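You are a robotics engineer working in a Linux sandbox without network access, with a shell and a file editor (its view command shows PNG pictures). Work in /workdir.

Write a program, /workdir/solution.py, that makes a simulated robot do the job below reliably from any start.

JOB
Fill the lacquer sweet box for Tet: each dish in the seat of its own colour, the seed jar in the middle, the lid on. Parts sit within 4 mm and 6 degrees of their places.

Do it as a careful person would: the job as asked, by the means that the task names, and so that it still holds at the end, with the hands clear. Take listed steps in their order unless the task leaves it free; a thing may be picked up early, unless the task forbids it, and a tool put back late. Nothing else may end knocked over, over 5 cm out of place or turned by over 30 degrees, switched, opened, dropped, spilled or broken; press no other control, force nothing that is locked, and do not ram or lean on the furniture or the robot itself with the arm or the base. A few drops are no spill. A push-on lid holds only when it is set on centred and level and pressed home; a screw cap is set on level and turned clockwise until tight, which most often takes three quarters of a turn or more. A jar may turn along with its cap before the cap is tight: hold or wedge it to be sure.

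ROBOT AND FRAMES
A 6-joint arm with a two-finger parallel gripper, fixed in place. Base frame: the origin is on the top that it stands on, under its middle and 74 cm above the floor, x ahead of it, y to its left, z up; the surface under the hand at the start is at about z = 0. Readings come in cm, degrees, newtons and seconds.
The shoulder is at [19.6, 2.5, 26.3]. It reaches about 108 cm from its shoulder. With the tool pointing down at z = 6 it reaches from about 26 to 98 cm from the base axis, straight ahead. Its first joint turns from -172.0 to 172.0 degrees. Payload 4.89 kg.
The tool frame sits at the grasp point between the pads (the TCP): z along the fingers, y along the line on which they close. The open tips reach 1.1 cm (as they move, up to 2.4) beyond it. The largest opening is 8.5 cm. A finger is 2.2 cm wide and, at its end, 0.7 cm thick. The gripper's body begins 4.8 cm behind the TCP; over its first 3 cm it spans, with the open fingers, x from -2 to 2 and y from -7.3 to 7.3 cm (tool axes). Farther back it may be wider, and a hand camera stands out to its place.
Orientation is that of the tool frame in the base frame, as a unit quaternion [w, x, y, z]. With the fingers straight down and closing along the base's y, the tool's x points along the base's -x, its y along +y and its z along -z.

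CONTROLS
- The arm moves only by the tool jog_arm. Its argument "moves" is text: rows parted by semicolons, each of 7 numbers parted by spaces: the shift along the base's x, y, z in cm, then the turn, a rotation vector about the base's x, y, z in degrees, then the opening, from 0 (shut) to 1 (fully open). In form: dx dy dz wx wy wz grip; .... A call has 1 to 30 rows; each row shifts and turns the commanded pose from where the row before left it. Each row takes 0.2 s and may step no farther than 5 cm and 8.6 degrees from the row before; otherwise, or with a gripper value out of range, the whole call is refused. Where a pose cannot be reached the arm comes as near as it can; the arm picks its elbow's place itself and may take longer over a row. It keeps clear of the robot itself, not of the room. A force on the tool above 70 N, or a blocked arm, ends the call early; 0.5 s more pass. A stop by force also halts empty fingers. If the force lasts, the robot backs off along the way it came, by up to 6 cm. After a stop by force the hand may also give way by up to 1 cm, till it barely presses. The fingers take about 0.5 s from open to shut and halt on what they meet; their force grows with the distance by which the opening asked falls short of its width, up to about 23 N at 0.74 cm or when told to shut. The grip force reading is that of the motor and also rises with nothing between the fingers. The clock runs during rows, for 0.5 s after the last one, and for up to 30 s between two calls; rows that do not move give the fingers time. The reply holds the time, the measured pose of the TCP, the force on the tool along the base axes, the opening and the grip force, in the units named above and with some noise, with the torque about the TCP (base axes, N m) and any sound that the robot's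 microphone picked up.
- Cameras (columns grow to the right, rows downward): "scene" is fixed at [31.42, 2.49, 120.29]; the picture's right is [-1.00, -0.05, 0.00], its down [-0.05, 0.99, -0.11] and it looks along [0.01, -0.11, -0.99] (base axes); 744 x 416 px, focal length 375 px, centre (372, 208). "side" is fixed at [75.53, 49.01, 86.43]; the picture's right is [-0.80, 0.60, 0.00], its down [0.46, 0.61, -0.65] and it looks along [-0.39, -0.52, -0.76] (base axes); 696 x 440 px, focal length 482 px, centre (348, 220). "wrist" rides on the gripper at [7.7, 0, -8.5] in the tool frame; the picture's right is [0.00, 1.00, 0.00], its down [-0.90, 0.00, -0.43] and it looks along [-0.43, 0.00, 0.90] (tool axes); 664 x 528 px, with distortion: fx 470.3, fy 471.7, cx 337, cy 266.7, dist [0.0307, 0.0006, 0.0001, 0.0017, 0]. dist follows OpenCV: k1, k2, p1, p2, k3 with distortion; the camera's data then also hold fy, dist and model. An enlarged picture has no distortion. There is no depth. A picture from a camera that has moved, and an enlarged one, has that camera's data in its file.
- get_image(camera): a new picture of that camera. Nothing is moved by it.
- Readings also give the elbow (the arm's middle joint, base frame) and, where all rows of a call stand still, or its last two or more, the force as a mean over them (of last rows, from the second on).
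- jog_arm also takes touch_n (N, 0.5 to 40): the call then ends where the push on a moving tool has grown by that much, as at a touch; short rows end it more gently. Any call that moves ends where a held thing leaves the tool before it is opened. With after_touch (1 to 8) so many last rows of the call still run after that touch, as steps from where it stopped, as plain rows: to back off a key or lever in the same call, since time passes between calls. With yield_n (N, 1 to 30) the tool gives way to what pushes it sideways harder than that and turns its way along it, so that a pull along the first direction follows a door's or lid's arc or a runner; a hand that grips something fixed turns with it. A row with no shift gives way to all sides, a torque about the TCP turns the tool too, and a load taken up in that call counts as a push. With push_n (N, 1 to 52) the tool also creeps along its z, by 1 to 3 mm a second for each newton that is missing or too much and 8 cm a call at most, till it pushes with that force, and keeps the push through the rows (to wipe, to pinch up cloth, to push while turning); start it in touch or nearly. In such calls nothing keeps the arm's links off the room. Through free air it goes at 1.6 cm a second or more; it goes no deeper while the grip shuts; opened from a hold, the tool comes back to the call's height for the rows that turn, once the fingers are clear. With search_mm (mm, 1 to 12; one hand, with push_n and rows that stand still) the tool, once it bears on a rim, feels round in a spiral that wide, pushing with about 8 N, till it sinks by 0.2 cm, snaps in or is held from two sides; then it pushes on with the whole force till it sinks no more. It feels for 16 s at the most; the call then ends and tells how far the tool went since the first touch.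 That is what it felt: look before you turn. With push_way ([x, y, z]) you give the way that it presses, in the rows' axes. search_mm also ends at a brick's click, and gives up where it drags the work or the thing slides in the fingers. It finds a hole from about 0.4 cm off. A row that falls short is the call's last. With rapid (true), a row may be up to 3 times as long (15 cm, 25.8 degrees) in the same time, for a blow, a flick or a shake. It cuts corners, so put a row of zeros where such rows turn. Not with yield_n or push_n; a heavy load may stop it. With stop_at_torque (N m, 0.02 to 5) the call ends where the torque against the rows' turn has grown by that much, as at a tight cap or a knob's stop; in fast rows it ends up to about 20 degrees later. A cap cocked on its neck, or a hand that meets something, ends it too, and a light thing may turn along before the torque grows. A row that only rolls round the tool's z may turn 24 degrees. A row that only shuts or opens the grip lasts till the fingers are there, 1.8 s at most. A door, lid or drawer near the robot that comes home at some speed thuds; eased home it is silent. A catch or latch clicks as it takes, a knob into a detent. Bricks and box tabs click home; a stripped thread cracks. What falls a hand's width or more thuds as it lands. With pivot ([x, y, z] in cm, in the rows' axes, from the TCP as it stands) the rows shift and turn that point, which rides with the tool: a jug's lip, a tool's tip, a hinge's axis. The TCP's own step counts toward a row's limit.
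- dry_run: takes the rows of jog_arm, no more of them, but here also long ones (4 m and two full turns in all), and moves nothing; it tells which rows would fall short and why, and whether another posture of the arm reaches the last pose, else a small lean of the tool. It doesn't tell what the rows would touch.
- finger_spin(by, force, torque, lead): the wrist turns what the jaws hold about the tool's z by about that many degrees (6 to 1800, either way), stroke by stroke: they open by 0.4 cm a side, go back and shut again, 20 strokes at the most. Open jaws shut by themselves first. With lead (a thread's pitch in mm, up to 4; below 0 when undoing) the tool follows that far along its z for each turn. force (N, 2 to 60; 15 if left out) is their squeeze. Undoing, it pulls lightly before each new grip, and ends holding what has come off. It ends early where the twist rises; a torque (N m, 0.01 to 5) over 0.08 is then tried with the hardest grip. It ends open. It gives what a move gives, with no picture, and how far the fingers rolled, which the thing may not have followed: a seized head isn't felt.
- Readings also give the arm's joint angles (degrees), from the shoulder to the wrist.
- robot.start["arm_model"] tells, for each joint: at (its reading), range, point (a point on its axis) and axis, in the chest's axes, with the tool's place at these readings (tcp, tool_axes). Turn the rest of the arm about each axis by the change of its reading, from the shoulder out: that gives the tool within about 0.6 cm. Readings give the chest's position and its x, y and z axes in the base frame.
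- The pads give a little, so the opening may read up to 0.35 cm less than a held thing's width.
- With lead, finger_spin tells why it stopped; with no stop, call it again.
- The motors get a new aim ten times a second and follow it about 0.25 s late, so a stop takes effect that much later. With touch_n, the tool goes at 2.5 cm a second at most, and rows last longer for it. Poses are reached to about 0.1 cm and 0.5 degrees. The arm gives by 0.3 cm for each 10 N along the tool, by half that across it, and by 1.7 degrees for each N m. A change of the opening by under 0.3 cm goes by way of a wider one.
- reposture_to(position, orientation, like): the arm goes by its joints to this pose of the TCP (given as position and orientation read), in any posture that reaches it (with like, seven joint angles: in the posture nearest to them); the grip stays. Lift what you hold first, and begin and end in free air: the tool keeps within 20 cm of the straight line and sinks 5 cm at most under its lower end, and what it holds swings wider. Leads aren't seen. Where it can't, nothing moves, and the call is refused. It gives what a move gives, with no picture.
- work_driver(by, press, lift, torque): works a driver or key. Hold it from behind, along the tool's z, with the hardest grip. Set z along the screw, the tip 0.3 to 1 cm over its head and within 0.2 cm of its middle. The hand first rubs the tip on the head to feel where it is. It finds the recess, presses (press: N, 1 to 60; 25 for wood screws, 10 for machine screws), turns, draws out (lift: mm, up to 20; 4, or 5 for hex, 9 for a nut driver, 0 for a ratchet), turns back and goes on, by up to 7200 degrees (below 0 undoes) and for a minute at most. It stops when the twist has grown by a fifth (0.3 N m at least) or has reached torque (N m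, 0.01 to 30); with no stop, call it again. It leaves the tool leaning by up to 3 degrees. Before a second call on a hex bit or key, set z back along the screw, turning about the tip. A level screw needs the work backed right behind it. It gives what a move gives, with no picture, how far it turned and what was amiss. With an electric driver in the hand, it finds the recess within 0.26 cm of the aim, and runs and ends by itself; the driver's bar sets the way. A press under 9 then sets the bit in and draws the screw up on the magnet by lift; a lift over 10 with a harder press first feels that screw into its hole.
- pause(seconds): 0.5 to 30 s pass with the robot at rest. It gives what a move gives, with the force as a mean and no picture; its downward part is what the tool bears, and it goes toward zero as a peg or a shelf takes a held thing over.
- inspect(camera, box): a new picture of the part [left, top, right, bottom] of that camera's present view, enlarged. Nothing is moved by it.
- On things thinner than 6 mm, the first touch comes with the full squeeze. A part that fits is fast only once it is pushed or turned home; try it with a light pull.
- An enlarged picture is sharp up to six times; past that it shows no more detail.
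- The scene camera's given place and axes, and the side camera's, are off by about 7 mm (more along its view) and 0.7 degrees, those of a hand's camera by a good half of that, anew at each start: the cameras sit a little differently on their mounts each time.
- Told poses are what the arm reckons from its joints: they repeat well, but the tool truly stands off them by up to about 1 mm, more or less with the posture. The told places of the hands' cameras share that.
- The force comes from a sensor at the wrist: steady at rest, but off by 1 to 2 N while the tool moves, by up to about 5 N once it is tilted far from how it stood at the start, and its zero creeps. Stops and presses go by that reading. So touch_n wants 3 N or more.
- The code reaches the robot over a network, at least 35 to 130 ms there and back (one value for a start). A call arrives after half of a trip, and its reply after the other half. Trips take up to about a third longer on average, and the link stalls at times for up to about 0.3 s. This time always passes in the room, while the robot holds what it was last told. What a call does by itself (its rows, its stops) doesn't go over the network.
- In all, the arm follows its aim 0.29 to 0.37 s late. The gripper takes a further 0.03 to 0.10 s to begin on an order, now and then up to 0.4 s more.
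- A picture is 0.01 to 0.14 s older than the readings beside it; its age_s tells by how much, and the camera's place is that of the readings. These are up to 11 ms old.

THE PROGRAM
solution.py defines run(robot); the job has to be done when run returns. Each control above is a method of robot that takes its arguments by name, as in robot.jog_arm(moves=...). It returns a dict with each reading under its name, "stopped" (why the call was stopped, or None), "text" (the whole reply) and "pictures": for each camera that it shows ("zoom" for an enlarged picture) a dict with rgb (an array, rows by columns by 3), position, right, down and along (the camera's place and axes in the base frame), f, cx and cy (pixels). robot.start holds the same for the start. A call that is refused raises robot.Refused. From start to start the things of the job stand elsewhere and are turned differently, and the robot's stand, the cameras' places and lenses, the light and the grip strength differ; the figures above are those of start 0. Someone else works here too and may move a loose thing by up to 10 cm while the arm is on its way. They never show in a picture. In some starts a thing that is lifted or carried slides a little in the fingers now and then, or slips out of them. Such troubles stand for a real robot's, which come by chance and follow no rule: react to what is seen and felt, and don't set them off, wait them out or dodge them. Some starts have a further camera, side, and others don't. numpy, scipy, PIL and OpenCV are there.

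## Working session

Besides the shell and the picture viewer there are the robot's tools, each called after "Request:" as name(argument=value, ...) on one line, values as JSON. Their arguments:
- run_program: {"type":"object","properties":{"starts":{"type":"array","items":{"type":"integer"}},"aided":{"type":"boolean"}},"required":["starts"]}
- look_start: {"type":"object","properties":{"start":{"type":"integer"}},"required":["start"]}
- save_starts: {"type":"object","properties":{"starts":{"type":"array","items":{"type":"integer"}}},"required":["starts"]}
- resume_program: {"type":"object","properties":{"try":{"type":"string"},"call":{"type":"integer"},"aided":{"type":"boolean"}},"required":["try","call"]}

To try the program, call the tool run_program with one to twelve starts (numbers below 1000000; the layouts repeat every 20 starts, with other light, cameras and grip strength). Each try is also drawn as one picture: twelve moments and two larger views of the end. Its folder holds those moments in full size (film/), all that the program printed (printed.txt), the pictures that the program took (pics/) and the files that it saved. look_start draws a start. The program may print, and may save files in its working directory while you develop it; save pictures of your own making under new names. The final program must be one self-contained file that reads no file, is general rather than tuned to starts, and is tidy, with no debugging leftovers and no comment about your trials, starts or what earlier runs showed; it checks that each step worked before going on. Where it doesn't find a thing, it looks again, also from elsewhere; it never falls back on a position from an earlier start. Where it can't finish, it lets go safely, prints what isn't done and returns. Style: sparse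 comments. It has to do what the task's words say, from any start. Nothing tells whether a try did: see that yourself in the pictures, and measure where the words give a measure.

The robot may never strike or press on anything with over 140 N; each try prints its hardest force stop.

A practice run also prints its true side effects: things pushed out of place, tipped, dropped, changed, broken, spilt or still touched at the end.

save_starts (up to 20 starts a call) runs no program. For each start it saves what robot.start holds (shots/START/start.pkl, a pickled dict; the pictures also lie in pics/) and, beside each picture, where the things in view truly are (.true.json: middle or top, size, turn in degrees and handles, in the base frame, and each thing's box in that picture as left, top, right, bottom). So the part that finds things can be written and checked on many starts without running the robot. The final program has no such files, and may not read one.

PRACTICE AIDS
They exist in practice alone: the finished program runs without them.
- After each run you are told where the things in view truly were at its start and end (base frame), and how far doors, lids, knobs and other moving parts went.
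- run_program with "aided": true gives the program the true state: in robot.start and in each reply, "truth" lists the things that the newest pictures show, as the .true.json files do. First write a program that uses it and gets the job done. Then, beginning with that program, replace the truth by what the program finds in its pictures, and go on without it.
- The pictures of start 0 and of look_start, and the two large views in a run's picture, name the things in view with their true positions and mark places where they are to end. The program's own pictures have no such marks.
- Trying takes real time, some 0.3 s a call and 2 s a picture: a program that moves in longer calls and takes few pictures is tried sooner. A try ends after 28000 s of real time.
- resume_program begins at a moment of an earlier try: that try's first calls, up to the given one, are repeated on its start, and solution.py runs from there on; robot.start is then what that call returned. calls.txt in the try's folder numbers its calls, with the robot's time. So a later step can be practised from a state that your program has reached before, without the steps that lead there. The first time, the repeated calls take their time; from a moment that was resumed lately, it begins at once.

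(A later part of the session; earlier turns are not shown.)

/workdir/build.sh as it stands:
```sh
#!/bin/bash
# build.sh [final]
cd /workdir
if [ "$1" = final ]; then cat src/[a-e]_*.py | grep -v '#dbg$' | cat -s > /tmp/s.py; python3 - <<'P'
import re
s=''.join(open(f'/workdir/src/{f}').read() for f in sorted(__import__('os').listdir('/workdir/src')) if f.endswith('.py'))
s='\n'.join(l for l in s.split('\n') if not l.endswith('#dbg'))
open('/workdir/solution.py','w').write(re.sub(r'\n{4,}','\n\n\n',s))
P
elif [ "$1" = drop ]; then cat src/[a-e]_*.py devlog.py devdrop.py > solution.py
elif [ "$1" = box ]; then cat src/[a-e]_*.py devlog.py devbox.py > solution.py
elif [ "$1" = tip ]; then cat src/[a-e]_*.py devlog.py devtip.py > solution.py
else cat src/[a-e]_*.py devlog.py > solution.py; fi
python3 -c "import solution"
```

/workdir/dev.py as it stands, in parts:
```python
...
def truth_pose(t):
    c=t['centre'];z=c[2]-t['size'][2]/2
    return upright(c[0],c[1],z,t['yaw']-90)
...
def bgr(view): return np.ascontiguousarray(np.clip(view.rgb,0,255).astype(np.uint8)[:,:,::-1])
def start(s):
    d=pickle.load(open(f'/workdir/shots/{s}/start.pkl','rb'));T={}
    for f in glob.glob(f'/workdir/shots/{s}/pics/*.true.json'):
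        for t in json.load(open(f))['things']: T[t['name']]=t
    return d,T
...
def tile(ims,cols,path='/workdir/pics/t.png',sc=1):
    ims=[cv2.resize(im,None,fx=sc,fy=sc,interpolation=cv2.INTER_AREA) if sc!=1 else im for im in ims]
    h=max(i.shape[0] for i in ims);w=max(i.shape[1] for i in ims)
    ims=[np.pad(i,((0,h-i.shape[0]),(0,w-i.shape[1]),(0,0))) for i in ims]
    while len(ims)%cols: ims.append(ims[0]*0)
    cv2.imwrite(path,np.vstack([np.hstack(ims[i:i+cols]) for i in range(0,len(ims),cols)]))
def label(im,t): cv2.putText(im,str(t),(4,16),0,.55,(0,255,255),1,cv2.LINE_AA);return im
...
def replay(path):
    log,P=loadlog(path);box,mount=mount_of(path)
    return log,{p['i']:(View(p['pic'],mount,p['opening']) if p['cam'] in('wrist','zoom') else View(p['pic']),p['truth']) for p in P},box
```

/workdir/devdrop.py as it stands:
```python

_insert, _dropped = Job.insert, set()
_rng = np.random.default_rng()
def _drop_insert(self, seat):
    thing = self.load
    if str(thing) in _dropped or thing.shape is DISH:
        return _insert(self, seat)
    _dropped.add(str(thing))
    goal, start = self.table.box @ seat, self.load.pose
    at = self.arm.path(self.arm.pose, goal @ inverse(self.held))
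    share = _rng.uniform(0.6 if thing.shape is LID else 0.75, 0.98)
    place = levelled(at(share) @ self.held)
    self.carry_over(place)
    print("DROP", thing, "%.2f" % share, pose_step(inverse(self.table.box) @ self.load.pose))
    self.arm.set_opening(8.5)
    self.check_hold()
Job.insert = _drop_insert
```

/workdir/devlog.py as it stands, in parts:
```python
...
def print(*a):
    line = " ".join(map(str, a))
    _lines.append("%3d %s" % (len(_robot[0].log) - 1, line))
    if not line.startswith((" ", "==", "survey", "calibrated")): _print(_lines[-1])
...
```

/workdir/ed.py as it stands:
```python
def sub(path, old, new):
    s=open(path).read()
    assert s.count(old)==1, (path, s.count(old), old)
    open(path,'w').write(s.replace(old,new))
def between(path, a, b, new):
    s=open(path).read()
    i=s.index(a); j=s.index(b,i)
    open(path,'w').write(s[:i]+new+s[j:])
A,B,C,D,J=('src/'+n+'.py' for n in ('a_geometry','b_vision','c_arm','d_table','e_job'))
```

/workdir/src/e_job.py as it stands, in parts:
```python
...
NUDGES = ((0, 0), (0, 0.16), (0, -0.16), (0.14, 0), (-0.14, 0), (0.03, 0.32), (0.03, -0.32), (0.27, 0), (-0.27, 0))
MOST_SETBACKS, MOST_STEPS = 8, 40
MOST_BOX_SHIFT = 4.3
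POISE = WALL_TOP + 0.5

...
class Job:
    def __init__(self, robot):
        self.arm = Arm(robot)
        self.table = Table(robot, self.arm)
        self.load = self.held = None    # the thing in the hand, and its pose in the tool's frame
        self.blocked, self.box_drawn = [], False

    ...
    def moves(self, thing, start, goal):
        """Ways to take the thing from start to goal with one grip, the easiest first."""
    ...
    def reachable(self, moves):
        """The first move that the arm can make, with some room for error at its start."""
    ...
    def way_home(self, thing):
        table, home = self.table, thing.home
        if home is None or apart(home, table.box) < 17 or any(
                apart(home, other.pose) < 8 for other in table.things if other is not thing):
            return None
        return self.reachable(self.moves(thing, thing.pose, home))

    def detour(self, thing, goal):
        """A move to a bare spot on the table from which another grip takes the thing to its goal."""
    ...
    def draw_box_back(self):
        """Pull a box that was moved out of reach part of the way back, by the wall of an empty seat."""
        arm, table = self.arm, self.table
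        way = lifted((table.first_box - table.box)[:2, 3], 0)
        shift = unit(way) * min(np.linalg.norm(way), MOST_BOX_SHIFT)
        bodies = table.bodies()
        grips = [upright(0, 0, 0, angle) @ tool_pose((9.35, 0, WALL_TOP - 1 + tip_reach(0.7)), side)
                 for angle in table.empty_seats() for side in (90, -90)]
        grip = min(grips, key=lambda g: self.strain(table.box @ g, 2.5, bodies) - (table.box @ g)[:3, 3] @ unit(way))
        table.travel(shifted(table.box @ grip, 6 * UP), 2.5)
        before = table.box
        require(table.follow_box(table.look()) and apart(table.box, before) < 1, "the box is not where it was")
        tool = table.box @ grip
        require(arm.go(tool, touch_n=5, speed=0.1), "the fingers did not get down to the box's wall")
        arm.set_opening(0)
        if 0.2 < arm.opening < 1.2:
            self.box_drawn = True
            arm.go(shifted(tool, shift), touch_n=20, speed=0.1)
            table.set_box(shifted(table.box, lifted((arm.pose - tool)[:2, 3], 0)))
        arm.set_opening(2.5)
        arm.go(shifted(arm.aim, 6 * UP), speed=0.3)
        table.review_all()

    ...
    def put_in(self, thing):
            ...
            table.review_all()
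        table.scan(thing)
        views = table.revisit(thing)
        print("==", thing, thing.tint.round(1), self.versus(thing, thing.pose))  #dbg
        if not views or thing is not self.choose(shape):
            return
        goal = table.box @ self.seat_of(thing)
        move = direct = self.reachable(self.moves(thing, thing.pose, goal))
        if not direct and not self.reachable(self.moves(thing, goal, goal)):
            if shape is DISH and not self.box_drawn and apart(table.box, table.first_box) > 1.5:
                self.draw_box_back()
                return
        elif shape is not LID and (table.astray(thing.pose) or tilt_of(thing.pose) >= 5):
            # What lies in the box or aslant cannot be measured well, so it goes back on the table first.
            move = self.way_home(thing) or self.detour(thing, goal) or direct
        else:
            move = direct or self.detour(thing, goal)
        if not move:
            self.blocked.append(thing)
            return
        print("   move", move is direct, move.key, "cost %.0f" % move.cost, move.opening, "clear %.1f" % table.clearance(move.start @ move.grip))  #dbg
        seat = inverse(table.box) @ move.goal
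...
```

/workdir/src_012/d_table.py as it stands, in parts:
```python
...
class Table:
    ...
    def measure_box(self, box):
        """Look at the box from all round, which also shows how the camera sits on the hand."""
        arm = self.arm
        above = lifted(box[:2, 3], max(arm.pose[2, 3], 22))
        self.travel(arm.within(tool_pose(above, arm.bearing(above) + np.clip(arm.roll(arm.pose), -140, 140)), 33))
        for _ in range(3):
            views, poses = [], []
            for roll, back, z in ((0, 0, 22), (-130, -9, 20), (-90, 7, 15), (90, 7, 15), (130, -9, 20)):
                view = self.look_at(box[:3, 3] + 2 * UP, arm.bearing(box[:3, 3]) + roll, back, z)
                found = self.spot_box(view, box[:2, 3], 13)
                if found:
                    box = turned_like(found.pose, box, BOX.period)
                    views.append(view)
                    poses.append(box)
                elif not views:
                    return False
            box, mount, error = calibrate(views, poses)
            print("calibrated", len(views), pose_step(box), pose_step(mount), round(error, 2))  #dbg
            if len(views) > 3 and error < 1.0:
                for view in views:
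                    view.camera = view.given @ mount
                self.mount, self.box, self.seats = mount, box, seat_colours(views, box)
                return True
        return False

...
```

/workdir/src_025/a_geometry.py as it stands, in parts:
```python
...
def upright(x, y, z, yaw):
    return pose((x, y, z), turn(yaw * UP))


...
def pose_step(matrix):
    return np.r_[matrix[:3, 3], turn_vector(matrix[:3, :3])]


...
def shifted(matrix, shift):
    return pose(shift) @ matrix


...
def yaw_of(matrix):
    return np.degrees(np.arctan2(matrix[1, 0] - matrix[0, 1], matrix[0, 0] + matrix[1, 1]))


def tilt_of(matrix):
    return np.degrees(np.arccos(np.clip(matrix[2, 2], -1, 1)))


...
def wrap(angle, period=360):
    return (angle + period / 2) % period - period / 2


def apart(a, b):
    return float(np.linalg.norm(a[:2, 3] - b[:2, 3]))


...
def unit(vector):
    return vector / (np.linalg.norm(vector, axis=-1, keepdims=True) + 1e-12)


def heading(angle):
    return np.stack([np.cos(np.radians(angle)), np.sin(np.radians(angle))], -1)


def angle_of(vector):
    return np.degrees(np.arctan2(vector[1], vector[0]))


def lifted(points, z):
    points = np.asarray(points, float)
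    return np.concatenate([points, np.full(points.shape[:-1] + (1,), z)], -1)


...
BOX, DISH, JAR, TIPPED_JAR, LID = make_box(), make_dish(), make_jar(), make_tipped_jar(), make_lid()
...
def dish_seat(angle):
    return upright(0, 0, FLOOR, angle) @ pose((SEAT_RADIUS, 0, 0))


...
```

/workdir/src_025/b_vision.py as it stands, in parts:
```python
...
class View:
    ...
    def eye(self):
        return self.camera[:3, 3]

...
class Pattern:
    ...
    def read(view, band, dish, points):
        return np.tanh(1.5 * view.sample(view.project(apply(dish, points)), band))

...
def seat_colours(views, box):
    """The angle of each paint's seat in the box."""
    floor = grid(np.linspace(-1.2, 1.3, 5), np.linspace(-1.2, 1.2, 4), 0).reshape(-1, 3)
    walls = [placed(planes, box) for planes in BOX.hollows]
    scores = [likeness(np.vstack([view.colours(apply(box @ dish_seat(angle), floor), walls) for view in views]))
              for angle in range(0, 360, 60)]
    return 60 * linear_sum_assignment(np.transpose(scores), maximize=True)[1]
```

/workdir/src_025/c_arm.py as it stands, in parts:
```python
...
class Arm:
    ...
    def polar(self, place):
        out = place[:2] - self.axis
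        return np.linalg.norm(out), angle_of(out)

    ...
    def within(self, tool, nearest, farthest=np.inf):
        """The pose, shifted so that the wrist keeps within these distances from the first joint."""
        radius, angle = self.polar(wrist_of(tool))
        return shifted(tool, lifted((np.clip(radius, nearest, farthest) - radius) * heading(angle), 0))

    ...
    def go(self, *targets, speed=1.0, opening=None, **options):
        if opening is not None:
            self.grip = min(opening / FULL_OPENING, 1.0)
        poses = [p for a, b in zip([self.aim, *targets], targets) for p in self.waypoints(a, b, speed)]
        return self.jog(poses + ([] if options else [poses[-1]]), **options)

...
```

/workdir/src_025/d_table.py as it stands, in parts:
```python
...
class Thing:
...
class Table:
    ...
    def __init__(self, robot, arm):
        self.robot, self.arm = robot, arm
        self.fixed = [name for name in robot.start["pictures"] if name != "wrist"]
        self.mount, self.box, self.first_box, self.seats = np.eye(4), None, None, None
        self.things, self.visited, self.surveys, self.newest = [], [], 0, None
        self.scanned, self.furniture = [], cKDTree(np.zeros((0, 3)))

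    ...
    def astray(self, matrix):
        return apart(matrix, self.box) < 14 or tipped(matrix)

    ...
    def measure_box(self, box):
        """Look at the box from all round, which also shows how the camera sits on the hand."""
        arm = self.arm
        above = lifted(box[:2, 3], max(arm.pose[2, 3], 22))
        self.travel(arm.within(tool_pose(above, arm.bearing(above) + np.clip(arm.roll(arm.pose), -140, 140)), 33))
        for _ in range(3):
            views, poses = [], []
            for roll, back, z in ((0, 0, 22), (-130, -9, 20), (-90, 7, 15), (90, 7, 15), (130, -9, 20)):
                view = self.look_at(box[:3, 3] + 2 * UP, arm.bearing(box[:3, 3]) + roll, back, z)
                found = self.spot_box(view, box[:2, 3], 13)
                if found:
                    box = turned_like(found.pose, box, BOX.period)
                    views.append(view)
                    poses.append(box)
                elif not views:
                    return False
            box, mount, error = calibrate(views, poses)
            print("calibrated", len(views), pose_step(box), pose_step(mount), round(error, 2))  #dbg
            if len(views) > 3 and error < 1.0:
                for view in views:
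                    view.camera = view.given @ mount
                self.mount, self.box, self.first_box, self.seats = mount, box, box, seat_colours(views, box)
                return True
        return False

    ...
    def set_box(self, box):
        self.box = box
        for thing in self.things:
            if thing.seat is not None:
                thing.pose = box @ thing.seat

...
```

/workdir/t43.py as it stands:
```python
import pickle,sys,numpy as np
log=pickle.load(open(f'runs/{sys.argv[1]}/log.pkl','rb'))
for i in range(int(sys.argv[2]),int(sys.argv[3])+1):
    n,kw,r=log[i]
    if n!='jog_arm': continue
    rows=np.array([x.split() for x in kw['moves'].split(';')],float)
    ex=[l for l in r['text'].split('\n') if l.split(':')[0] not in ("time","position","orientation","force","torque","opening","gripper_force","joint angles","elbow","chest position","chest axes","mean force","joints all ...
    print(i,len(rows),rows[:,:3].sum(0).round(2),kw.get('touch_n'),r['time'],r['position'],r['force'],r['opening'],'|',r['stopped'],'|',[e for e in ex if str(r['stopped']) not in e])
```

Request:
run_program(starts=[0,2,11,13,17], aided=true)

```text
start 0: the program ran to its end; ended at 613 s after 346 calls; force stops 0; side effects: none; picture: runs/031_start0/film.png
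truly, at the start (base frame, cm): lacquer sweet box middle [33.0, -8.0, 1.6], turned 90.0 degrees; blue sweet dish middle [56.5, -59.2, 1.8], turned -116.0 degrees; red sweet dish middle [48.7, -44.9, 1.8], turned -127.0 degrees; white sweet dish middle [52.7, -23.8, 1.8], turned -98.0 degrees; green sweet dish middle [19.8, -32.0, 2.6], turned -14.0 degrees; pink sweet dish middle [17.5, -50.0, 2.6], turned -2.0 degrees; yellow sweet dish middle [32.0, -30.8, 2.6], turned 108.0 degrees; seed jar middle [51.8, 11.6, 2.8], turned 96.0 degrees; lacquer lid middle [31.6, 26.6, 5.4], turned 89.0 degrees; racket charging dock middle [7.0, -64.0, 30.1], turned -180.0 degrees; bamboo board middle [27.5, -40.8, 0.6], turned 85.0 degrees
truly, at the end (base frame, cm): lacquer sweet box middle [28.3, -8.7, 1.6], turned 93.0 degrees; blue sweet dish middle [53.4, -11.1, 1.8], turned -120.0 degrees; red sweet dish middle [34.5, -8.3, 3.4], turned 94.0 degrees; white sweet dish middle [31.7, -14.0, 3.4], turned 33.0 degrees; green sweet dish middle [24.8, -3.5, 3.4], turned -147.0 degrees; pink sweet dish middle [25.4, -14.2, 3.4], turned -27.0 degrees; yellow sweet dish middle [31.0, -3.0, 3.4], turned 153.0 degrees; seed jar middle [51.8, 11.6, 2.8], turned 96.0 degrees; lacquer lid middle [31.6, 26.6, 5.4], turned 89.0 degrees; bamboo board middle [27.5, -40.8, 0.6], turned 85.0 degrees; bamboo board middle [30.4, 23.1, 0.6], turned 89.0 degrees
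truly, parts that move: racket key slides from 0 (shut) to 2 (open) mm: -0 at the start, -0 to -0 on the way, -0 at the end
 79 DRAG FAILED the box is not where it was
 79 DRAGGED [2, 2] [33.03 -8.1   0.42] [24.25 -9.33  3.1 ] r 20.5
 98 the blue dish could not be carried to its place
346 Not in place: blue dish, jar, lid
real 647 s cpu 35 s

start 2: the program ran to its end; ended at 779 s after 431 calls; force stops 0; side effects: none; picture: runs/031_start2/film.png
truly, at the start (base frame, cm): lacquer sweet box middle [35.4, -7.9, 1.6], turned 11.0 degrees; blue sweet dish middle [34.0, -50.9, 2.6], turned 94.0 degrees; red sweet dish middle [46.4, -35.9, 1.8], turned 82.0 degrees; white sweet dish middle [32.4, -29.9, 2.6], turned 94.0 degrees; green sweet dish middle [24.1, -53.0, 2.6], turned 152.0 degrees; pink sweet dish middle [24.7, -41.0, 2.6], turned 94.0 degrees; yellow sweet dish middle [18.5, -31.1, 2.6], turned 169.0 degrees; seed jar middle [47.7, 12.3, 2.8], turned -162.0 degrees; lacquer lid middle [27.2, 27.0, 5.4], turned 90.0 degrees; bamboo board middle [24.2, -41.0, 0.6], turned 94.0 degrees
truly, at the end (base frame, cm): lacquer sweet box middle [29.6, -8.6, 1.6], turned 9.0 degrees; blue sweet dish middle [47.2, -12.9, 2.7], turned 115.0 degrees; red sweet dish middle [30.7, -14.7, 3.4], turned 9.0 degrees; white sweet dish middle [24.8, -12.5, 3.4], turned -50.0 degrees; green sweet dish middle [34.4, -4.5, 3.4], turned 129.0 degrees; pink sweet dish middle [55.2, -13.3, 1.8], turned -150.0 degrees; yellow sweet dish middle [35.5, -10.8, 3.4], turned 69.0 degrees; seed jar middle [47.7, 12.3, 2.8], turned -162.0 degrees; lacquer lid middle [27.2, 27.0, 5.4], turned 90.0 degrees; bamboo board middle [24.2, -41.0, 0.6], turned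 94.0 degrees; bamboo board middle [26.0, 23.5, 0.6], turned 90.0 degrees
117 DRAGGED [2, 2] [35.4  -7.77 40.78] [29.03 -8.56 39.85] r 24.6
136 the pink dish could not be carried to its place
244 the blue dish slipped from the fingers
431 Not in place: blue dish, pink dish, jar, lid
real 875 s cpu 110 s

start 11: the program ran to its end; ended at 701 s after 366 calls; force stops 0; side effects: none; picture: runs/031_start11/film.png
truly, at the start (base frame, cm): lacquer sweet box middle [36.2, -7.5, 1.6], turned 3.0 degrees; blue sweet dish middle [25.5, -53.4, 2.6], turned 139.0 degrees; red sweet dish middle [37.7, -43.1, 2.6], turned -96.0 degrees; white sweet dish middle [50.1, -46.9, 1.8], turned 75.0 degrees; green sweet dish middle [52.0, -33.4, 1.8], turned -86.0 degrees; pink sweet dish middle [20.5, -32.5, 2.6], turned -158.0 degrees; yellow sweet dish middle [30.4, -31.8, 2.6], turned -96.0 degrees; seed jar middle [50.5, 18.2, 2.8], turned -170.0 degrees; lacquer lid middle [31.6, 26.3, 5.4], turned 87.0 degrees; bamboo board middle [28.8, -42.1, 0.6], turned 84.0 degrees
truly, at the end (base frame, cm): lacquer sweet box middle [34.5, -6.0, 1.6], turned 4.0 degrees; blue sweet dish middle [34.1, 0.3, 3.4], turned -175.0 degrees; red sweet dish middle [35.0, -12.3, 3.4], turned 5.0 degrees; white sweet dish middle [29.3, -9.5, 3.4], turned -55.0 degrees; green sweet dish middle [39.7, -2.5, 3.4], turned 124.0 degrees; pink sweet dish middle [28.8, -3.2, 3.4], turned -115.0 degrees; yellow sweet dish middle [40.2, -8.7, 3.4], turned 64.0 degrees; seed jar middle [34.4, -6.0, 4.4], turned 44.0 degrees; lacquer lid middle [34.4, -6.1, 6.2], turned -116.0 degrees; bamboo board middle [30.2, 22.8, 0.6], turned 87.0 degrees; bamboo board middle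 [28.8, -42.2, 0.6], turned 84.0 degrees
truly, parts that move: racket key slides from 0 (shut) to 2 (open) mm: -0 at the start, -0 to -0 on the way, -0 at the end
 49 DRAGGED [1, 1] [36.27 -7.33 33.15] [34.56 -5.83 34.02] r 29.1
 55 the pink dish is not where it was
366 The box is filled and closed.
real 725 s cpu 33 s

start 13: the program ran to its end; ended at 626 s after 332 calls; force stops 0; side effects: none; picture: runs/031_start13/film.png
truly, at the start (base frame, cm): lacquer sweet box middle [39.8, -7.5, 1.6], turned 90.0 degrees; blue sweet dish middle [40.0, -50.0, 2.6], turned 90.0 degrees; red sweet dish middle [40.0, -39.5, 2.6], turned -90.0 degrees; white sweet dish middle [57.1, -18.0, 1.8], turned -8.0 degrees; green sweet dish middle [52.0, -44.3, 1.8], turned 48.0 degrees; pink sweet dish middle [25.3, -48.0, 2.6], turned -150.0 degrees; yellow sweet dish middle [25.8, -28.2, 2.6], turned 79.0 degrees; seed jar middle [56.5, 1.4, 2.8], turned -150.0 degrees; lacquer lid middle [32.7, 27.4, 5.4], turned 89.0 degrees; bamboo board middle [31.5, 23.9, 0.6], turned 89.0 degrees
truly, at the end (base frame, cm): lacquer sweet box middle [36.0, -6.7, 1.6], turned 81.0 degrees; blue sweet dish middle [29.8, -5.8, 3.4], turned -98.0 degrees; red sweet dish middle [42.2, -7.6, 3.4], turned 81.0 degrees; white sweet dish middle [38.2, -12.4, 3.4], turned 22.0 degrees; green sweet dish middle [33.6, -0.9, 3.4], turned -159.0 degrees; pink sweet dish middle [32.1, -11.5, 3.4], turned -38.0 degrees; yellow sweet dish middle [39.8, -1.7, 3.4], turned 141.0 degrees; seed jar middle [36.0, -6.7, 4.4], turned 81.0 degrees; lacquer lid middle [35.9, -6.7, 6.2], turned -98.0 degrees; bamboo board middle [31.5, 23.9, 0.6], turned 89.0 degrees; bamboo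 board middle [31.0, -39.5, 0.6], turned 90.0 degrees
 90 DRAGGED [2, 2] [39.86 -7.57 -0.25] [36.08 -6.78 -8.83] r 30.8
171 the yellow dish slipped from the fingers
332 The box is filled and closed.
real 681 s cpu 35 s

start 17: the program ran to its end; ended at 686 s after 380 calls; force stops 0; side effects: none; picture: runs/031_start17/film.png
truly, at the start (base frame, cm): lacquer sweet box middle [33.1, -7.3, 1.6], turned 87.0 degrees; blue sweet dish middle [22.0, -53.2, 2.6], turned -1.0 degrees; red sweet dish middle [25.4, -44.8, 2.6], turned 163.0 degrees; white sweet dish middle [38.3, -30.1, 2.6], turned 88.0 degrees; green sweet dish middle [19.8, -33.4, 2.6], turned 155.0 degrees; pink sweet dish middle [51.1, -34.0, 1.8], turned -124.0 degrees; yellow sweet dish middle [40.1, -52.4, 2.6], turned 80.0 degrees; seed jar middle [53.8, -2.5, 2.8], turned -109.0 degrees; lacquer lid middle [32.2, 27.0, 5.4], turned 90.0 degrees
truly, at the end (base frame, cm): lacquer sweet box middle [28.5, -9.9, 1.6], turned 88.0 degrees; blue sweet dish middle [22.1, -9.7, 3.4], turned -92.0 degrees; red sweet dish middle [34.7, -10.1, 3.4], turned 88.0 degrees; white sweet dish middle [31.5, -15.4, 3.4], turned 28.0 degrees; green sweet dish middle [25.4, -4.4, 3.4], turned -152.0 degrees; pink sweet dish middle [25.2, -15.2, 3.4], turned -31.0 degrees; yellow sweet dish middle [31.7, -4.5, 3.4], turned 148.0 degrees; seed jar middle [28.5, -9.9, 4.4], turned 99.0 degrees; lacquer lid middle [28.4, -9.9, 6.2], turned 148.0 degrees; bamboo board middle [28.9, -40.3, 0.6], turned 88.0 degrees; bamboo board middle [31.0, 23.5, 0.6], turned 90.0 degrees
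truly, parts that move: racket key slides from 0 (shut) to 2 (open) mm: -0 at the start, -0 to -0 on the way, -0 at the end
 54 DRAGGED [1, 1] [33.22 -7.23 -2.58] [28.6  -9.87 -1.46] r 24.7
351 the lid slipped from the fingers
380 The box is filled and closed.
real 728 s cpu 38 s
```

```bash
cd /workdir && python3 t43.py 031_start11 42 49 | cut -c1-250; echo; python3 t43.py 031_start13 83 90 | cut -c1-250; echo;  python3 t43.py 031_start17 46 54 | cut -c1-250; echo; python3 t43.py 031_start2 109 117 | cut -c1-250; echo; awk '$1>=98 && $1<=135' runs/031_start0/trace.txt | cut -c1-150
```

```text
43 16 [-0.03  0.11 -6.03] 5 77.9 [35.74, 1.93, 4.53] [-0.3, 0.3, 0.6] 2.48 | None | []
44 3 [0. 0. 0.] None 79.4 [35.72, 1.92, 4.48] [-0.3, -1.2, -0.1] 0.68 | None | []
45 19 [-5.79  3.77  0.  ] 20 81.7 [33.89, 3.36, 4.46] [1.7, -0.5, 0.2] 0.71 | None | ["out of reach, approached as far as the arm can: row 8 (row 8: the arm would meet the robot's body; short by 0.4 cm and 0.0 degrees)"]
46 3 [0. 0. 0.] None 83.2 [33.83, 3.36, 4.59] [-0.2, 0.2, -0.3] 2.48 | None | []
47 9 [0. 0. 6.] None 85.7 [33.84, 3.38, 10.55] [-0.5, 0.2, -0.2] 2.48 | None | []
48 15 [ 4.58 -9.02  8.57] None 89.8 [38.44, -5.65, 19.11] [-0.8, 0.8, 0.3] 8.53 | None | []

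84 16 [ 0.1   0.05 -6.02] 5 148.6 [35.2, -15.52, 4.47] [-0.2, 0.0, 0.8] 2.43 | None | []
85 3 [0. 0. 0.] None 151.0 [35.23, -15.53, 4.42] [0.2, 1.8, -0.1] 0.69 | None | []
86 19 [-6.97  2.34  0.  ] 20 154.6 [30.22, -13.95, 4.45] [2.4, -0.4, 0.4] 0.99 | None | ["out of reach, approached as far as the arm can: row 14 (row 14: the arm would meet the robot's body; short by 0.4 cm and 0.0 degrees)"]
87 3 [0. 0. 0.] None 157.1 [30.19, -13.96, 4.55] [-0.2, 0.2, 0.0] 2.49 | None | []
88 9 [0. 0. 6.] None 159.6 [30.2, -13.92, 10.51] [-0.3, 0.3, 0.6] 2.49 | None | []
89 12 [8.23 8.46 8.55] None 162.8 [38.41, -5.4, 19.06] [0.2, 0.4, -0.7] 8.52 | None | []

46 17 [  0.49   3.59 -23.25] None 69.7 [38.14, -5.2, 10.85] [-0.2, 0.2, -0.3] 2.49 | None | []
47 16 [-0.05  5.81 -0.21] None 73.6 [38.08, 0.6, 10.57] [0.0, 0.2, 0.3] 2.49 | None | []
49 16 [ 0.08 -0.06 -6.03] 5 77.6 [38.15, 0.57, 4.59] [-0.6, 0.1, -0.3] 2.49 | None | []
50 3 [0. 0. 0.] None 79.1 [38.15, 0.57, 4.59] [-0.6, 0.3, -0.4] 0.0 | None | []
51 3 [0. 0. 0.] None 80.6 [38.15, 0.57, 4.58] [0.1, 0.5, -0.7] 2.49 | None | []
52 9 [0. 0. 6.] None 83.1 [38.18, 0.54, 10.6] [0.2, 0.1, -0.1] 2.49 | None | []
53 12 [-0.13 -7.98  8.46] None 86.2 [38.05, -7.42, 19.02] [0.6, 0.4, -0.3] 8.51 | None | []

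109 11 [-17.87  -3.58   0.08] None 187.4 [37.11, -17.08, 10.53] [-0.5, -0.5, -1.3] 2.57 | None | []
111 16 [ 0.05  0.02 -5.96] 5 191.5 [37.13, -17.14, 4.54] [-0.1, 0.2, -0.7] 2.51 | None | []
112 3 [0. 0. 0.] None 193.0 [37.12, -17.13, 4.54] [-1.4, -0.9, -1.0] 0.69 | None | []
113 18 [-6.52 -0.79  0.  ] 20 197.2 [30.56, -17.94, 4.48] [0.1, 3.7, 11.9] 0.73 | None | []
114 3 [0. 0. 0.] None 198.7 [30.55, -17.94, 4.49] [-0.1, -0.4, -0.3] 2.48 | None | []
115 9 [0. 0. 6.] None 201.2 [30.58, -17.95, 10.58] [-0.4, -0.2, -1.2] 2.48 | None | []
116 19 [6.74 7.54 8.42] None 206.2 [37.28, -10.41, 18.98] [-0.1, 0.1, -0.9] 8.51 | None | []

 98    [98] t=180.7 [20.51, -10.26, 10.74] [0.1, -1.4, 0.0] 5.31 out of reach, approached as far as the arm can: row 4 (row 4: the arm would meet the 
 98 the blue dish could not be carried to its place
102       down [-0.06 -0.02  0.8  -0.26  0.03  0.09] [-0.2 -0.7  1.7]
107       box 0.62 0.99 [-0.08  0.01  0.03]
109 == green dish [-13.3 -12.7   0.  -15.  -16.3 -13.3] ('gree', array([-0.1 , -0.32, -0.31,  1.37]))
114       spot [43.45 -1.98]
116    move False (-90, 0) cost 3 6.6 clear 24.0
120       measure green dish 0.72 1.00 [-0.26  0.09  0.23  0.   -0.   -0.71]
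120       levels [-0.74  0.06] ['0.66']
120       near ('gree', array([ 0.06, -0.09, -0.02,  0.78]))
122       felt green dish 0.02 True lean 0 ('gree', array([ 0.06, -0.09, -0.02,  0.78])) [0.  0.5 0.8]
125       still 0.72 1.00
128       closed 0.70 [ 0.03  0.01 -0.    0.    0.    0.16] -0.044794797144973524
132       down [ 0.03  0.03  0.77 -0.02 -0.08 -0.04] [0.3 0.2 0.8]
```

```bash
cd /workdir && awk '$1>=117' runs/031_start2/trace.txt | grep -vE "held|box 0|filled|levels|near|still|closed" | sed 's/array//; s/  */ /g' | cut -c1-150
```

```text
117 DRAGGED [2, 2] [35.4 -7.77 40.78] [29.03 -8.56 39.85] r 24.6
119 == pink dish [ -6.2 -19.7 -22.4 -21.6 -0.6 -19.5] ('pink', ([ 0.12, 0.13, 0. , -0.58]))
120 move True (90, 46) cost 31 6.6 clear 16.6
123 measure pink dish 0.96 0.88 [ 0.05 0.04 0.21 -0. 0. 0.54]
125 felt pink dish 0.12 True lean 46 ('pink', ([ 0.1 , 0.22, -0.02, -0.03])) [ 0.7 -0.3 0.6]
134 box elsewhere 0.50 0.16 [-5.22 3.57 -0.89]
136 [136] t=242.4 [25.58, -7.33, 12.14] [0.7, 0.2, -0.6] 5.28 out of reach, approached as far as the arm can: row 3 (row 3: the arm would meet the rob
136 the pink dish could not be carried to its place
140 down [ 0.06 -0.02 0.81 -0.27 -0.07 0.16] [ 0.2 -0.1 0.1]
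148 == pink dish [ -9.3 -24.2 -27.7 -26.4 -0.6 -23.9] ('pink', ([ 0.19, 0.08, -0.06, -0.58]))
159 == pink dish [-12.3 -28.7 -33. -31.1 -0.6 -28.2] ('pink', ([-0.18, -0.06, 0.08, -0.52]))
161 == white dish [-6.1 -5.3 -6.2 -6.5 -6.3 0. ] ('whit', ([-0.03, -0.21, -0.3 , -0.21]))
162 move True (90, 18) cost 22 6.6 clear 21.8
166 measure white dish 0.92 1.00 [ 0.11 0.32 0.31 -0. 0. 0.23]
168 felt white dish 0.10 True lean 18 ('whit', ([ 0.06, 0.13, -0.02, 0.04])) [-0.2 -0.1 -0.3]
182 down [-0.01 0.05 -0.02 0.15 0.17 -0.14] [ 0.4 -0.3 -1.2]
186 felt white dish 0.04 True lean 18 ('whit', ([ 0.01, 0.17, -0.02, -0.65])) [ 0.1 -1. 0.6]
191 == pink dish [-15.3 -33.2 -38.3 -35.8 -0.6 -32.5] ('pink', ([ 0.18, 0.08, -0.05, -0.38]))
201 scan -97.46936548486087 1302
203 == blue dish [-17.2 -15.7 -17. 0. -13. -10.1] ('blue', ([-0.02, -0.45, -0.46, -0.01]))
206 spot [ 44.68 -22.66]
208 move False (-90, -10) cost 10 6.6 clear 14.6
211 measure blue dish 0.81 1.00 [ 0.17 0.61 0.54 -0. 0. -0. ]
213 felt blue dish 0.13 True lean 10 ('blue', ([ 0.13, 0.08, -0.02, -0.15])) [0. 0.4 0. ]
223 down [-0.01 0. 0.76 0.15 -0.18 0.31] [ 0. 0. -0.6]
228 == pink dish [-18.3 -37.6 -43.6 -40.6 -0.6 -36.9] ('pink', ([ 0.21, 0.08, -0.09, -0.46]))
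230 == blue dish [-26.9 -25.6 -25.8 0. -21.7 -17.1] ('blue', ([ 0.19, 0.01, -0.1 , 0.21]))
231 move True (-90, 18) cost 16 6.6 clear 24.1
234 measure blue dish 0.93 1.00 [-0.13 0.06 0.11 -0. -0. -0.05]
236 felt blue dish 0.11 True lean 18 ('blue', ([ 0.11, 0.11, -0.02, 0.19])) [-0.1 0.6 0.7]
244 the blue dish slipped from the fingers
252 hunt 19 ('0.46', ([30.36, -6.81, 4.59, -0. , 0. , 99.1 ]))
252 == blue dish [-26.9 -25.6 -25.8 0. -21.7 -17.1] ('blue', ([-8.97, 2.73, -0.5 , 8.99]))
288 [288] t=524.4 [38.43, -5.57, 37.95] [-0.2, 0.7, -0.1] 8.51 out of reach, approached as far as the arm can: row 10 (row 10: joint 6 at its end (1 i
289 survey [('lid', [27.4, 27.2, 0.8]), ('jar', [47.8, 12.5, 0.0]), ('dish', [24.7, -12.3, 1.6]), ('dish', [46.4, -36.0, -0.0]), ('dish', [55.5, -13.3
324 survey [('lid', [27.4, 27.2, 0.8]), ('jar', [47.8, 12.5, 0.0]), ('dish', [24.7, -12.3, 1.6]), ('dish', [46.4, -35.9, 0.1]), ('dish', [55.4, -13.3,
334 scan -75.85957586267749 914
336 == red dish [ 0. -44. -41.4 -44.3 -22. -39.9] ('red ', ([-0.22, 0.58, 0.5 , -0.18]))
337 move True (-90, -10) cost 22 6.6 clear 24.2
340 measure red dish 0.89 1.00 [ 0.39 -0.4 -0.44 0. 0. -0.05]
342 felt red dish 0.14 True lean 10 ('red ', ([ 0.11, 0.04, -0.02, -0.21])) [-0.6 0. -0.3]
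356 down [-0.01 0.02 -0.03 0. -0.47 -0.26] [-0.6 1.2 1.6]
360 felt red dish 0.08 True lean 10 ('red ', ([ 0.03, 0.06, -0.02, 0.06])) [-0.4 0.1 -0.1]
366 == pink dish [-29.9 -53.5 -64.2 -58.4 -0.6 -49.7] ('pink', ([ 0.22, 0.07, -0.08, -0.53]))
368 == green dish [-15.5 -16.9 0. -16.3 -18.2 -15.6] ('gree', ([-0.12, -0.59, -0.42, -0.62]))
369 move True (-90, 0) cost 32 6.6 clear 9.6
372 measure green dish 0.81 1.00 [0.77 0.2 0.4 0. 0. 0.27]
374 felt green dish 0.12 True lean 0 ('gree', ([ 0.07, 0.19, -0.02, -0.38])) [-0.2 -1. 0. ]
388 down [ 0.03 -0. -0.03 -0.01 -0.29 -0.1 ] [ 0. 0.1 -1.2]
392 felt green dish 0.05 True lean 0 ('gree', ([ 0.08, 0.14, -0.02, 0.3 ])) [-0.2 0.6 0.7]
397 == pink dish [-32.8 -57.7 -69.2 -62.8 -0.6 -53.7] ('pink', ([ 0.24, 0.07, -0.08, -0.54]))
399 == yellow dish [-57.5 0. -44.8 -72.1 -73.1 -68.1] ('yell', ([-0.11, -0.08, -0.13, -0.13]))
400 move True (90, 0) cost 12 6.6 clear 24.2
403 measure yellow dish 0.95 1.00 [ 0.17 -0.07 0.09 -0. 0. -0.01]
405 felt yellow dish 0.07 True lean 0 ('yell', ([-0. , 0.07, -0.02, -0.17])) [-0.4 -0.3 -0.4]
420 down [-0.01 -0.01 0.09 -0.29 0.27 -0.21] [-0.3 0.1 -2. ]
424 felt yellow dish 0.08 True lean 0 ('yell', ([-0. , 0.11, -0.02, 0.13])) [ 0.3 -0.1 1.3]
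430 == pink dish [-35.6 -61.9 -74.1 -67.2 -0.6 -57.6] ('pink', ([ 0.2 , 0.05, -0.05, -0.55]))
431 Not in place: blue dish, pink dish, jar, lid
```

```bash
cd /workdir && python3 t43.py 031_start2 238 252 | cut -c1-200; cat > t57.py <<'E'
from dev import *
log,V,box=replay('031_start2')
ims=[];last=None
for i,(n,kw,r) in enumerate(log):
    for t in r.get('truth',[]):
        if t['name']=='blue sweet dish' and t!=last and i>235: print(i,t);last=t
for i in [k for k in V if 243<k<=252][:6]:
    ims.append(label(bgr(V[i][0]),i))
tile(ims,2,sc=0.9)
E
python3 t57.py | cut -c1-200 | awk '{k=$0; sub(/^[0-9]+ /,"",k); sub(/.box.*/,"",k); if(k!=p) print; p=k}'
```

```text
238 3 [ 0.    0.   -1.32] None 444.8 [44.47, -23.12, 6.63] [0.3, 0.0, -0.7] 6.63 | None | []
240 10 [ 0.04  0.02 -2.46] 5 447.6 [44.48, -23.15, 4.23] [0.5, -0.2, -0.3] 6.63 | None | []
241 3 [0. 0. 0.] None 449.1 [44.48, -23.15, 4.25] [0.3, 1.3, 2.5] 5.28 | None | []
243 8 [0.   0.   6.52] None 451.6 [44.46, -23.06, 10.7] [0.1, -0.4, -2.8] 5.28 | None | []
244 27 [-15.34  20.78   0.  ] None 455.1 [38.45, -10.77, 10.68] [-0.1, 0.0, -0.8] 0.0 | stopped in row 15: the held thing left the tool; the commanded pose is now the measured one | []
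245 12 [-0.88  1.    8.31] None 458.8 [37.54, -9.83, 19.01] [-0.5, 0.6, -1.4] 8.51 | None | []
247 18 [3.27 0.95 0.61] None 463.3 [40.79, -8.91, 19.61] [0.4, 0.3, -1.6] 8.51 | None | []
249 20 [-2.53 -0.07  0.03] None 468.1 [38.3, -8.96, 19.58] [0.4, -0.8, -1.0] 8.51 | None | []
251 20 [-1.15 -4.17  0.01] None 473.0 [37.09, -13.15, 19.62] [-0.7, -0.3, -0.1] 8.51 | None | []
236 {'name': 'blue sweet dish', 'centre': [44.6, -22.7, 1.8], 'size': [9.7, 5.3, 3.6], 'yaw': 60.0, 'tilt': 0, 'foot_top_z': [0.0, 3.6]}
241 {'name': 'blue sweet dish', 'centre': [44.7, -22.7, 1.8], 'size': [9.7, 5.3, 3.6], 'yaw': 60.0, 'tilt': 0, 'foot_top_z': [0.0, 3.6]}
243 {'name': 'blue sweet dish', 'centre': [44.7, -22.7, 8.3], 'size': [9.7, 5.3, 3.6], 'yaw': 60.0, 'tilt': 0, 'foot_top_z': [6.5, 10.1]}
244 {'name': 'blue sweet dish', 'centre': [47.2, -12.9, 2.7], 'size': [9.7, 5.3, 3.6], 'yaw': 115.0, 'tilt': 90, 'foot_top_z': [0.0, 5.3]}
```

```bash
cd /workdir && cat ik.py | head -50; python3 - <<'E'
import sys,glob,pickle
from dev import start,truth_pose,shape_of
exec(''.join(open(f).read() for f in sorted(glob.glob(f'/workdir/src/[a-e]_*.py'))))
for s in (3,14):
    d,T=start(s)
    for n,t in T.items():
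        if 'dish' in n:
            p=truth_pose(t);out=p[:2,3]-(6,0)
            print(s,n,t['centre'],'r %.1f'%np.linalg.norm(out),'from origin %.1f'%np.linalg.norm(p[:2,3]),'x-axis off radial %.0f'%abs(wrap(yaw_of(p)-angle_of(out),180)))
print(d['arm_model'])
E
```

```text
from dev import *
d,T=start(0)
M=d['arm_model']; chest=np.array(d['chest position'])
def fk(j,all=False):
    m=np.eye(4);pts=[]
    for q,at,ax,p in zip(j,M['at'],M['axis'],M['point']):
        pts.append(apply(m,np.array(p))+chest)
        m=m@pose(p)@pose(axes=turn(np.array(ax)*(q-at)))@pose(-np.array(p))
    t=pose(chest)@m@pose(M['tcp'],Rotation.from_matrix(np.array(M['tool_axes']).T).as_matrix())
    return (t,np.array(pts)) if all else t
def iks(t,n=200):
    rng=np.random.default_rng(0);R=np.array(M['range']);out=[]
    for k in range(n):
        j0=rng.uniform(R[:,0],R[:,1]+1e-9)
        r=least_squares(lambda j:pose_step(inverse(t)@fk(j))*[1,1,1,.3,.3,.3],j0,max_nfev=60)
        if r.cost<1e-3:
            j=r.x.copy();j[2]=0
            j=(j-R[:,0]+0)%360+R[:,0]
            if not any(np.abs(wrap(j-o)).max()<1 for o in out): out.append(j)
    return out,R
if __name__=='__main__':
    print(fk([-31.3,-12.5,0,122.8,110,90.1,-1.4]))
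    for p in ((45,-8,30),(26.75,-8,5.7),(26.75,-3,5.7),(33,-8,20)):
        s,R=iks(tool_pose(p,-30),60)
        print(p)
        for j in s: print('  ',j,((j>=R[:,0]-1e-6)&(j<=R[:,1]+1e-6)).all(), fk(j,True)[1][3:6].round(0).tolist())
3 blue sweet dish [50.5, -86.8, 1.8] r 97.5 from origin 100.4 x-axis off radial 83
3 red sweet dish [37.0, -83.1, 2.6] r 88.7 from origin 91.0 x-axis off radial 69
3 white sweet dish [37.2, -72.6, 2.6] r 79.0 from origin 81.6 x-axis off radial 66
3 green sweet dish [25.9, -71.2, 2.6] r 73.9 from origin 75.8 x-axis off radial 7
3 pink sweet dish [24.2, -91.0, 2.6] r 92.8 from origin 94.2 x-axis off radial 85
3 yellow sweet dish [51.5, -60.3, 1.8] r 75.5 from origin 79.3 x-axis off radial 2
14 blue sweet dish [40.0, -94.3, 2.6] r 100.2 from origin 102.4 x-axis off radial 86
14 red sweet dish [30.8, -82.6, 2.6] r 86.2 from origin 88.2 x-axis off radial 17
14 white sweet dish [57.1, -57.7, 1.8] r 77.1 from origin 81.2 x-axis off radial 21
14 green sweet dish [29.6, -91.8, 2.6] r 94.8 from origin 96.5 x-axis off radial 74
14 pink sweet dish [19.8, -86.8, 2.6] r 87.9 from origin 89.0 x-axis off radial 89
14 yellow sweet dish [22.5, -74.4, 2.6] r 76.2 from origin 77.7 x-axis off radial 21
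{'at': [-5.66, 36.8, 0.0, 84.85, 121.74, 90.01, -5.68], 'range': [[-170.0, 170.0], [-95.0, 112.0], [0.0, 0.0], [2.0, 164.0], [-66.0, 273.0], [-170.0, 170.0], [-175.0, 175.0]], 'point': [[6.0, 0.0, 0.0], [7.36, 13.73, 0.0], [7.36, 13.73, 0.0], [31.41, -1.81, 34.03], [64.61, -5.1, 13.46], [65.86, 7.53, 13.46], [75.83, 6.54, 3.47]], 'axis': [[0.0, 0.0, 1.0], [0.0986, 0.9951, 0.0], [0.0, 0.0, 0.0], [0.0986, 0.9951, 0.0], [-0.0986, -0.9951, 0.0], [-0.9951, 0.0986, -0.0014], [0.0014, -0.0003, -1.0]], 'slides': [False, False, False, False, False, False, False], 'tcp': [75.85, 6.54, -10.73], 'tool_axes': [[-1.0, -0.0004, -0.0014], [-0.0004, 1.0, -0.0003], [0.0014, -0.0003, -1.0]]}
```

```bash
cd /workdir && cat > t61.py <<'E'
import sys,glob,pickle
from dev import start,truth_pose,shape_of
exec(''.join(open(f).read() for f in sorted(glob.glob(f'/workdir/src/[a-e]_*.py'))))
class R: pass
d,T=start(0); r=R(); r.start=d
for rad in (26,27,28,29,30,32):
    row=[]
    for yaw in range(0,60,10):
        job=Job(r); tb=job.table
        tb.box=upright(6+rad,0,0,yaw); tb.seats=np.arange(0,360,60); tb.visited=[np.array(p) for p in ((20,-35),(50,-50),(50,12),(32,27))]
        tb.things=[Thing(DISH,tb.box@dish_seat(a)) for a in range(0,360,60)]
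        bad='';mx=0
        for th in tb.things:
            mv=job.moves(th,th.pose,th.pose)
            if not mv: bad+='d'
            else: mx=max(mx,abs(mv[0].key[1]))
        row.append('%3d%-3s'%(mx,bad))
    print(rad,*row)
E
python3 t61.py
```

```text
26  46     39     32     32     39     46   
27  46     39     32     32     39     46   
28  46     39     32     25     32     46   
29  46     32     25     25     32     39   
30  39     32     25     18     25     39   
32  32     25     18     18     18     32   
```

```bash
cd /workdir && python3 - <<'E'
from ed import *
sub(J,'''MOST_SETBACKS, MOST_STEPS = 8, 40
MOST_BOX_SHIFT = 4.3
''','''MOST_SETBACKS, MOST_STEPS, MOST_PULLS = 8, 40, 4
''')
sub(J,'self.blocked, self.box_drawn = [], False','self.blocked, self.pulls = [], 0')
sub(J,'''        """Pull a box that was moved out of reach part of the way back, by the wall of an empty seat."""
        arm, table = self.arm, self.table
        way = lifted((table.first_box - table.box)[:2, 3], 0)
        shift = unit(way) * min(np.linalg.norm(way), MOST_BOX_SHIFT)
        bodies = table.bodies()
''','''        """Pull a box that was moved out of reach back to its place, by the wall of an empty seat."""
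        arm, table = self.arm, self.table
        self.pulls += 1
        way, bodies = lifted((table.box_home - table.box)[:2, 3], 0), table.bodies()
''')
sub(J,'''            self.box_drawn = True
            arm.go(shifted(tool, shift), touch_n=20, speed=0.1)
''','''            arm.go(shifted(tool, way), touch_n=20, speed=0.1)
''')
sub(J,'''        if not direct and not self.reachable(self.moves(thing, goal, goal)):
            if shape is DISH and not self.box_drawn and apart(table.box, table.first_box) > 1.5:
                self.draw_box_back()
                return
        elif shape is not LID and (table.astray(thing.pose) or tilt_of(thing.pose) >= 5):
''','''        if not direct and shape is DISH and self.pulls < MOST_PULLS and apart(table.box, table.box_home) > 1.5:
            self.draw_box_back()
            self.blocked.clear()
            return
        if shape is not LID and (table.astray(thing.pose) or tilt_of(thing.pose) >= 5):
''')
sub(D,'self.mount, self.box, self.first_box, self.seats = np.eye(4), None, None, None','self.mount, self.box, self.box_home, self.seats = np.eye(4), None, None, None')
sub(D,'''                self.mount, self.box, self.first_box, self.seats = mount, box, box, seat_colours(views, box)
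''','''                self.mount, self.box, self.seats = mount, box, seat_colours(views, box)
                self.box_home = arm.within(box, 27)
''')
E
sed -n '/def put_in/,/def let_go/p' src/e_job.py
```

```text
    def put_in(self, thing):
        table, shape = self.table, thing.shape
        if shape is JAR:
            table.review_all()
        table.scan(thing)
        views = table.revisit(thing)
        print("==", thing, thing.tint.round(1), self.versus(thing, thing.pose))  #dbg
        if not views or thing is not self.choose(shape):
            return
        goal = table.box @ self.seat_of(thing)
        move = direct = self.reachable(self.moves(thing, thing.pose, goal))
        if not direct and shape is DISH and self.pulls < MOST_PULLS and apart(table.box, table.box_home) > 1.5:
            self.draw_box_back()
            self.blocked.clear()
            return
        if shape is not LID and (table.astray(thing.pose) or tilt_of(thing.pose) >= 5):
            # What lies in the box or aslant cannot be measured well, so it goes back on the table first.
            move = self.way_home(thing) or self.detour(thing, goal) or direct
        else:
            move = direct or self.detour(thing, goal)
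        if not move:
            self.blocked.append(thing)
            return
        print("   move", move is direct, move.key, "cost %.0f" % move.cost, move.opening, "clear %.1f" % table.clearance(move.start @ move.grip))  #dbg
        seat = inverse(table.box) @ move.goal
        if shape is LID and not table.covered():
            table.travel(at_height(move.goal, 9) @ move.grip)
            table.review_all(table.look())
        self.approach(thing, move, views)
        self.pick(thing, move)
        if move is direct:
            self.insert(seat)
        else:
            self.set_down(move.goal)
            thing.tried.clear()
        self.blocked.clear()

    def let_go(self):
```

```bash
cd /workdir && python3 - <<'E'
from ed import *
sub(J,'''        if not direct and shape is DISH and self.pulls < MOST_PULLS and apart(table.box, table.box_home) > 1.5:
            self.draw_box_back()
            self.blocked.clear()
            return
        if shape is not LID and (table.astray(thing.pose) or tilt_of(thing.pose) >= 5):
            # What lies in the box or aslant cannot be measured well, so it goes back on the table first.
            move = self.way_home(thing) or self.detour(thing, goal) or direct
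        else:
            move = direct or self.detour(thing, goal)
        if not move:
            self.blocked.append(thing)
            return
''','''        seat_in_reach = direct or self.reachable(self.moves(thing, goal, goal))
        if seat_in_reach and shape is not LID and (table.astray(thing.pose) or tilt_of(thing.pose) >= 5):
            # What lies in the box or aslant cannot be measured well, so it goes back on the table first.
            move = self.way_home(thing) or self.detour(thing, goal) or direct
        elif seat_in_reach:
            move = direct or self.detour(thing, goal)
        if not move:
            if shape is DISH and self.pulls < MOST_PULLS and apart(table.box, table.box_home) > 1.5:
                self.draw_box_back()
            else:
                self.blocked.append(thing)
            return
''')
E
cat > devbox.py <<'E'

_rng = np.random.default_rng()
_put_in, _count = Job.put_in, [0, int(_rng.integers(1, 3))]
def _box_put_in(self, thing):
    _count[0] += 1
    if _count[0] == _count[1]:
        table = self.table
        old, first = table.box, table.box_home
        way = self.arm.polar(old[:3, 3])[1] + 180 + _rng.uniform(-35, 35)
        table.box_home = shifted(old, lifted(_rng.uniform(7, 9.5) * heading(way), 0))
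        keep = self.strain
        self.strain = lambda tool, *a: keep(tool, *a) - 4 * self.arm.polar(tool[:3, 3])[0]
        try:
            self.draw_box_back()
        except Setback as why:
            print("DRAG FAILED", why)
        del self.strain
        print("DRAGGED", _count, pose_step(old)[[0, 1, 5]], pose_step(table.box)[[0, 1, 5]], "r %.1f" % self.arm.polar(table.box[:3, 3])[0])
        table.set_box(old)
        table.box_home, self.pulls = first, 0
    return _put_in(self, thing)
Job.put_in = _box_put_in
_draw = Job.draw_box_back
def _told(self):
    print("PULL from", pose_step(self.table.box)[[0, 1, 5]])
    _draw(self)
    print("PULL to", pose_step(self.table.box)[[0, 1, 5]])
Job.draw_box_back = _told
E
./build.sh box && echo ok
```

```text
ok
```

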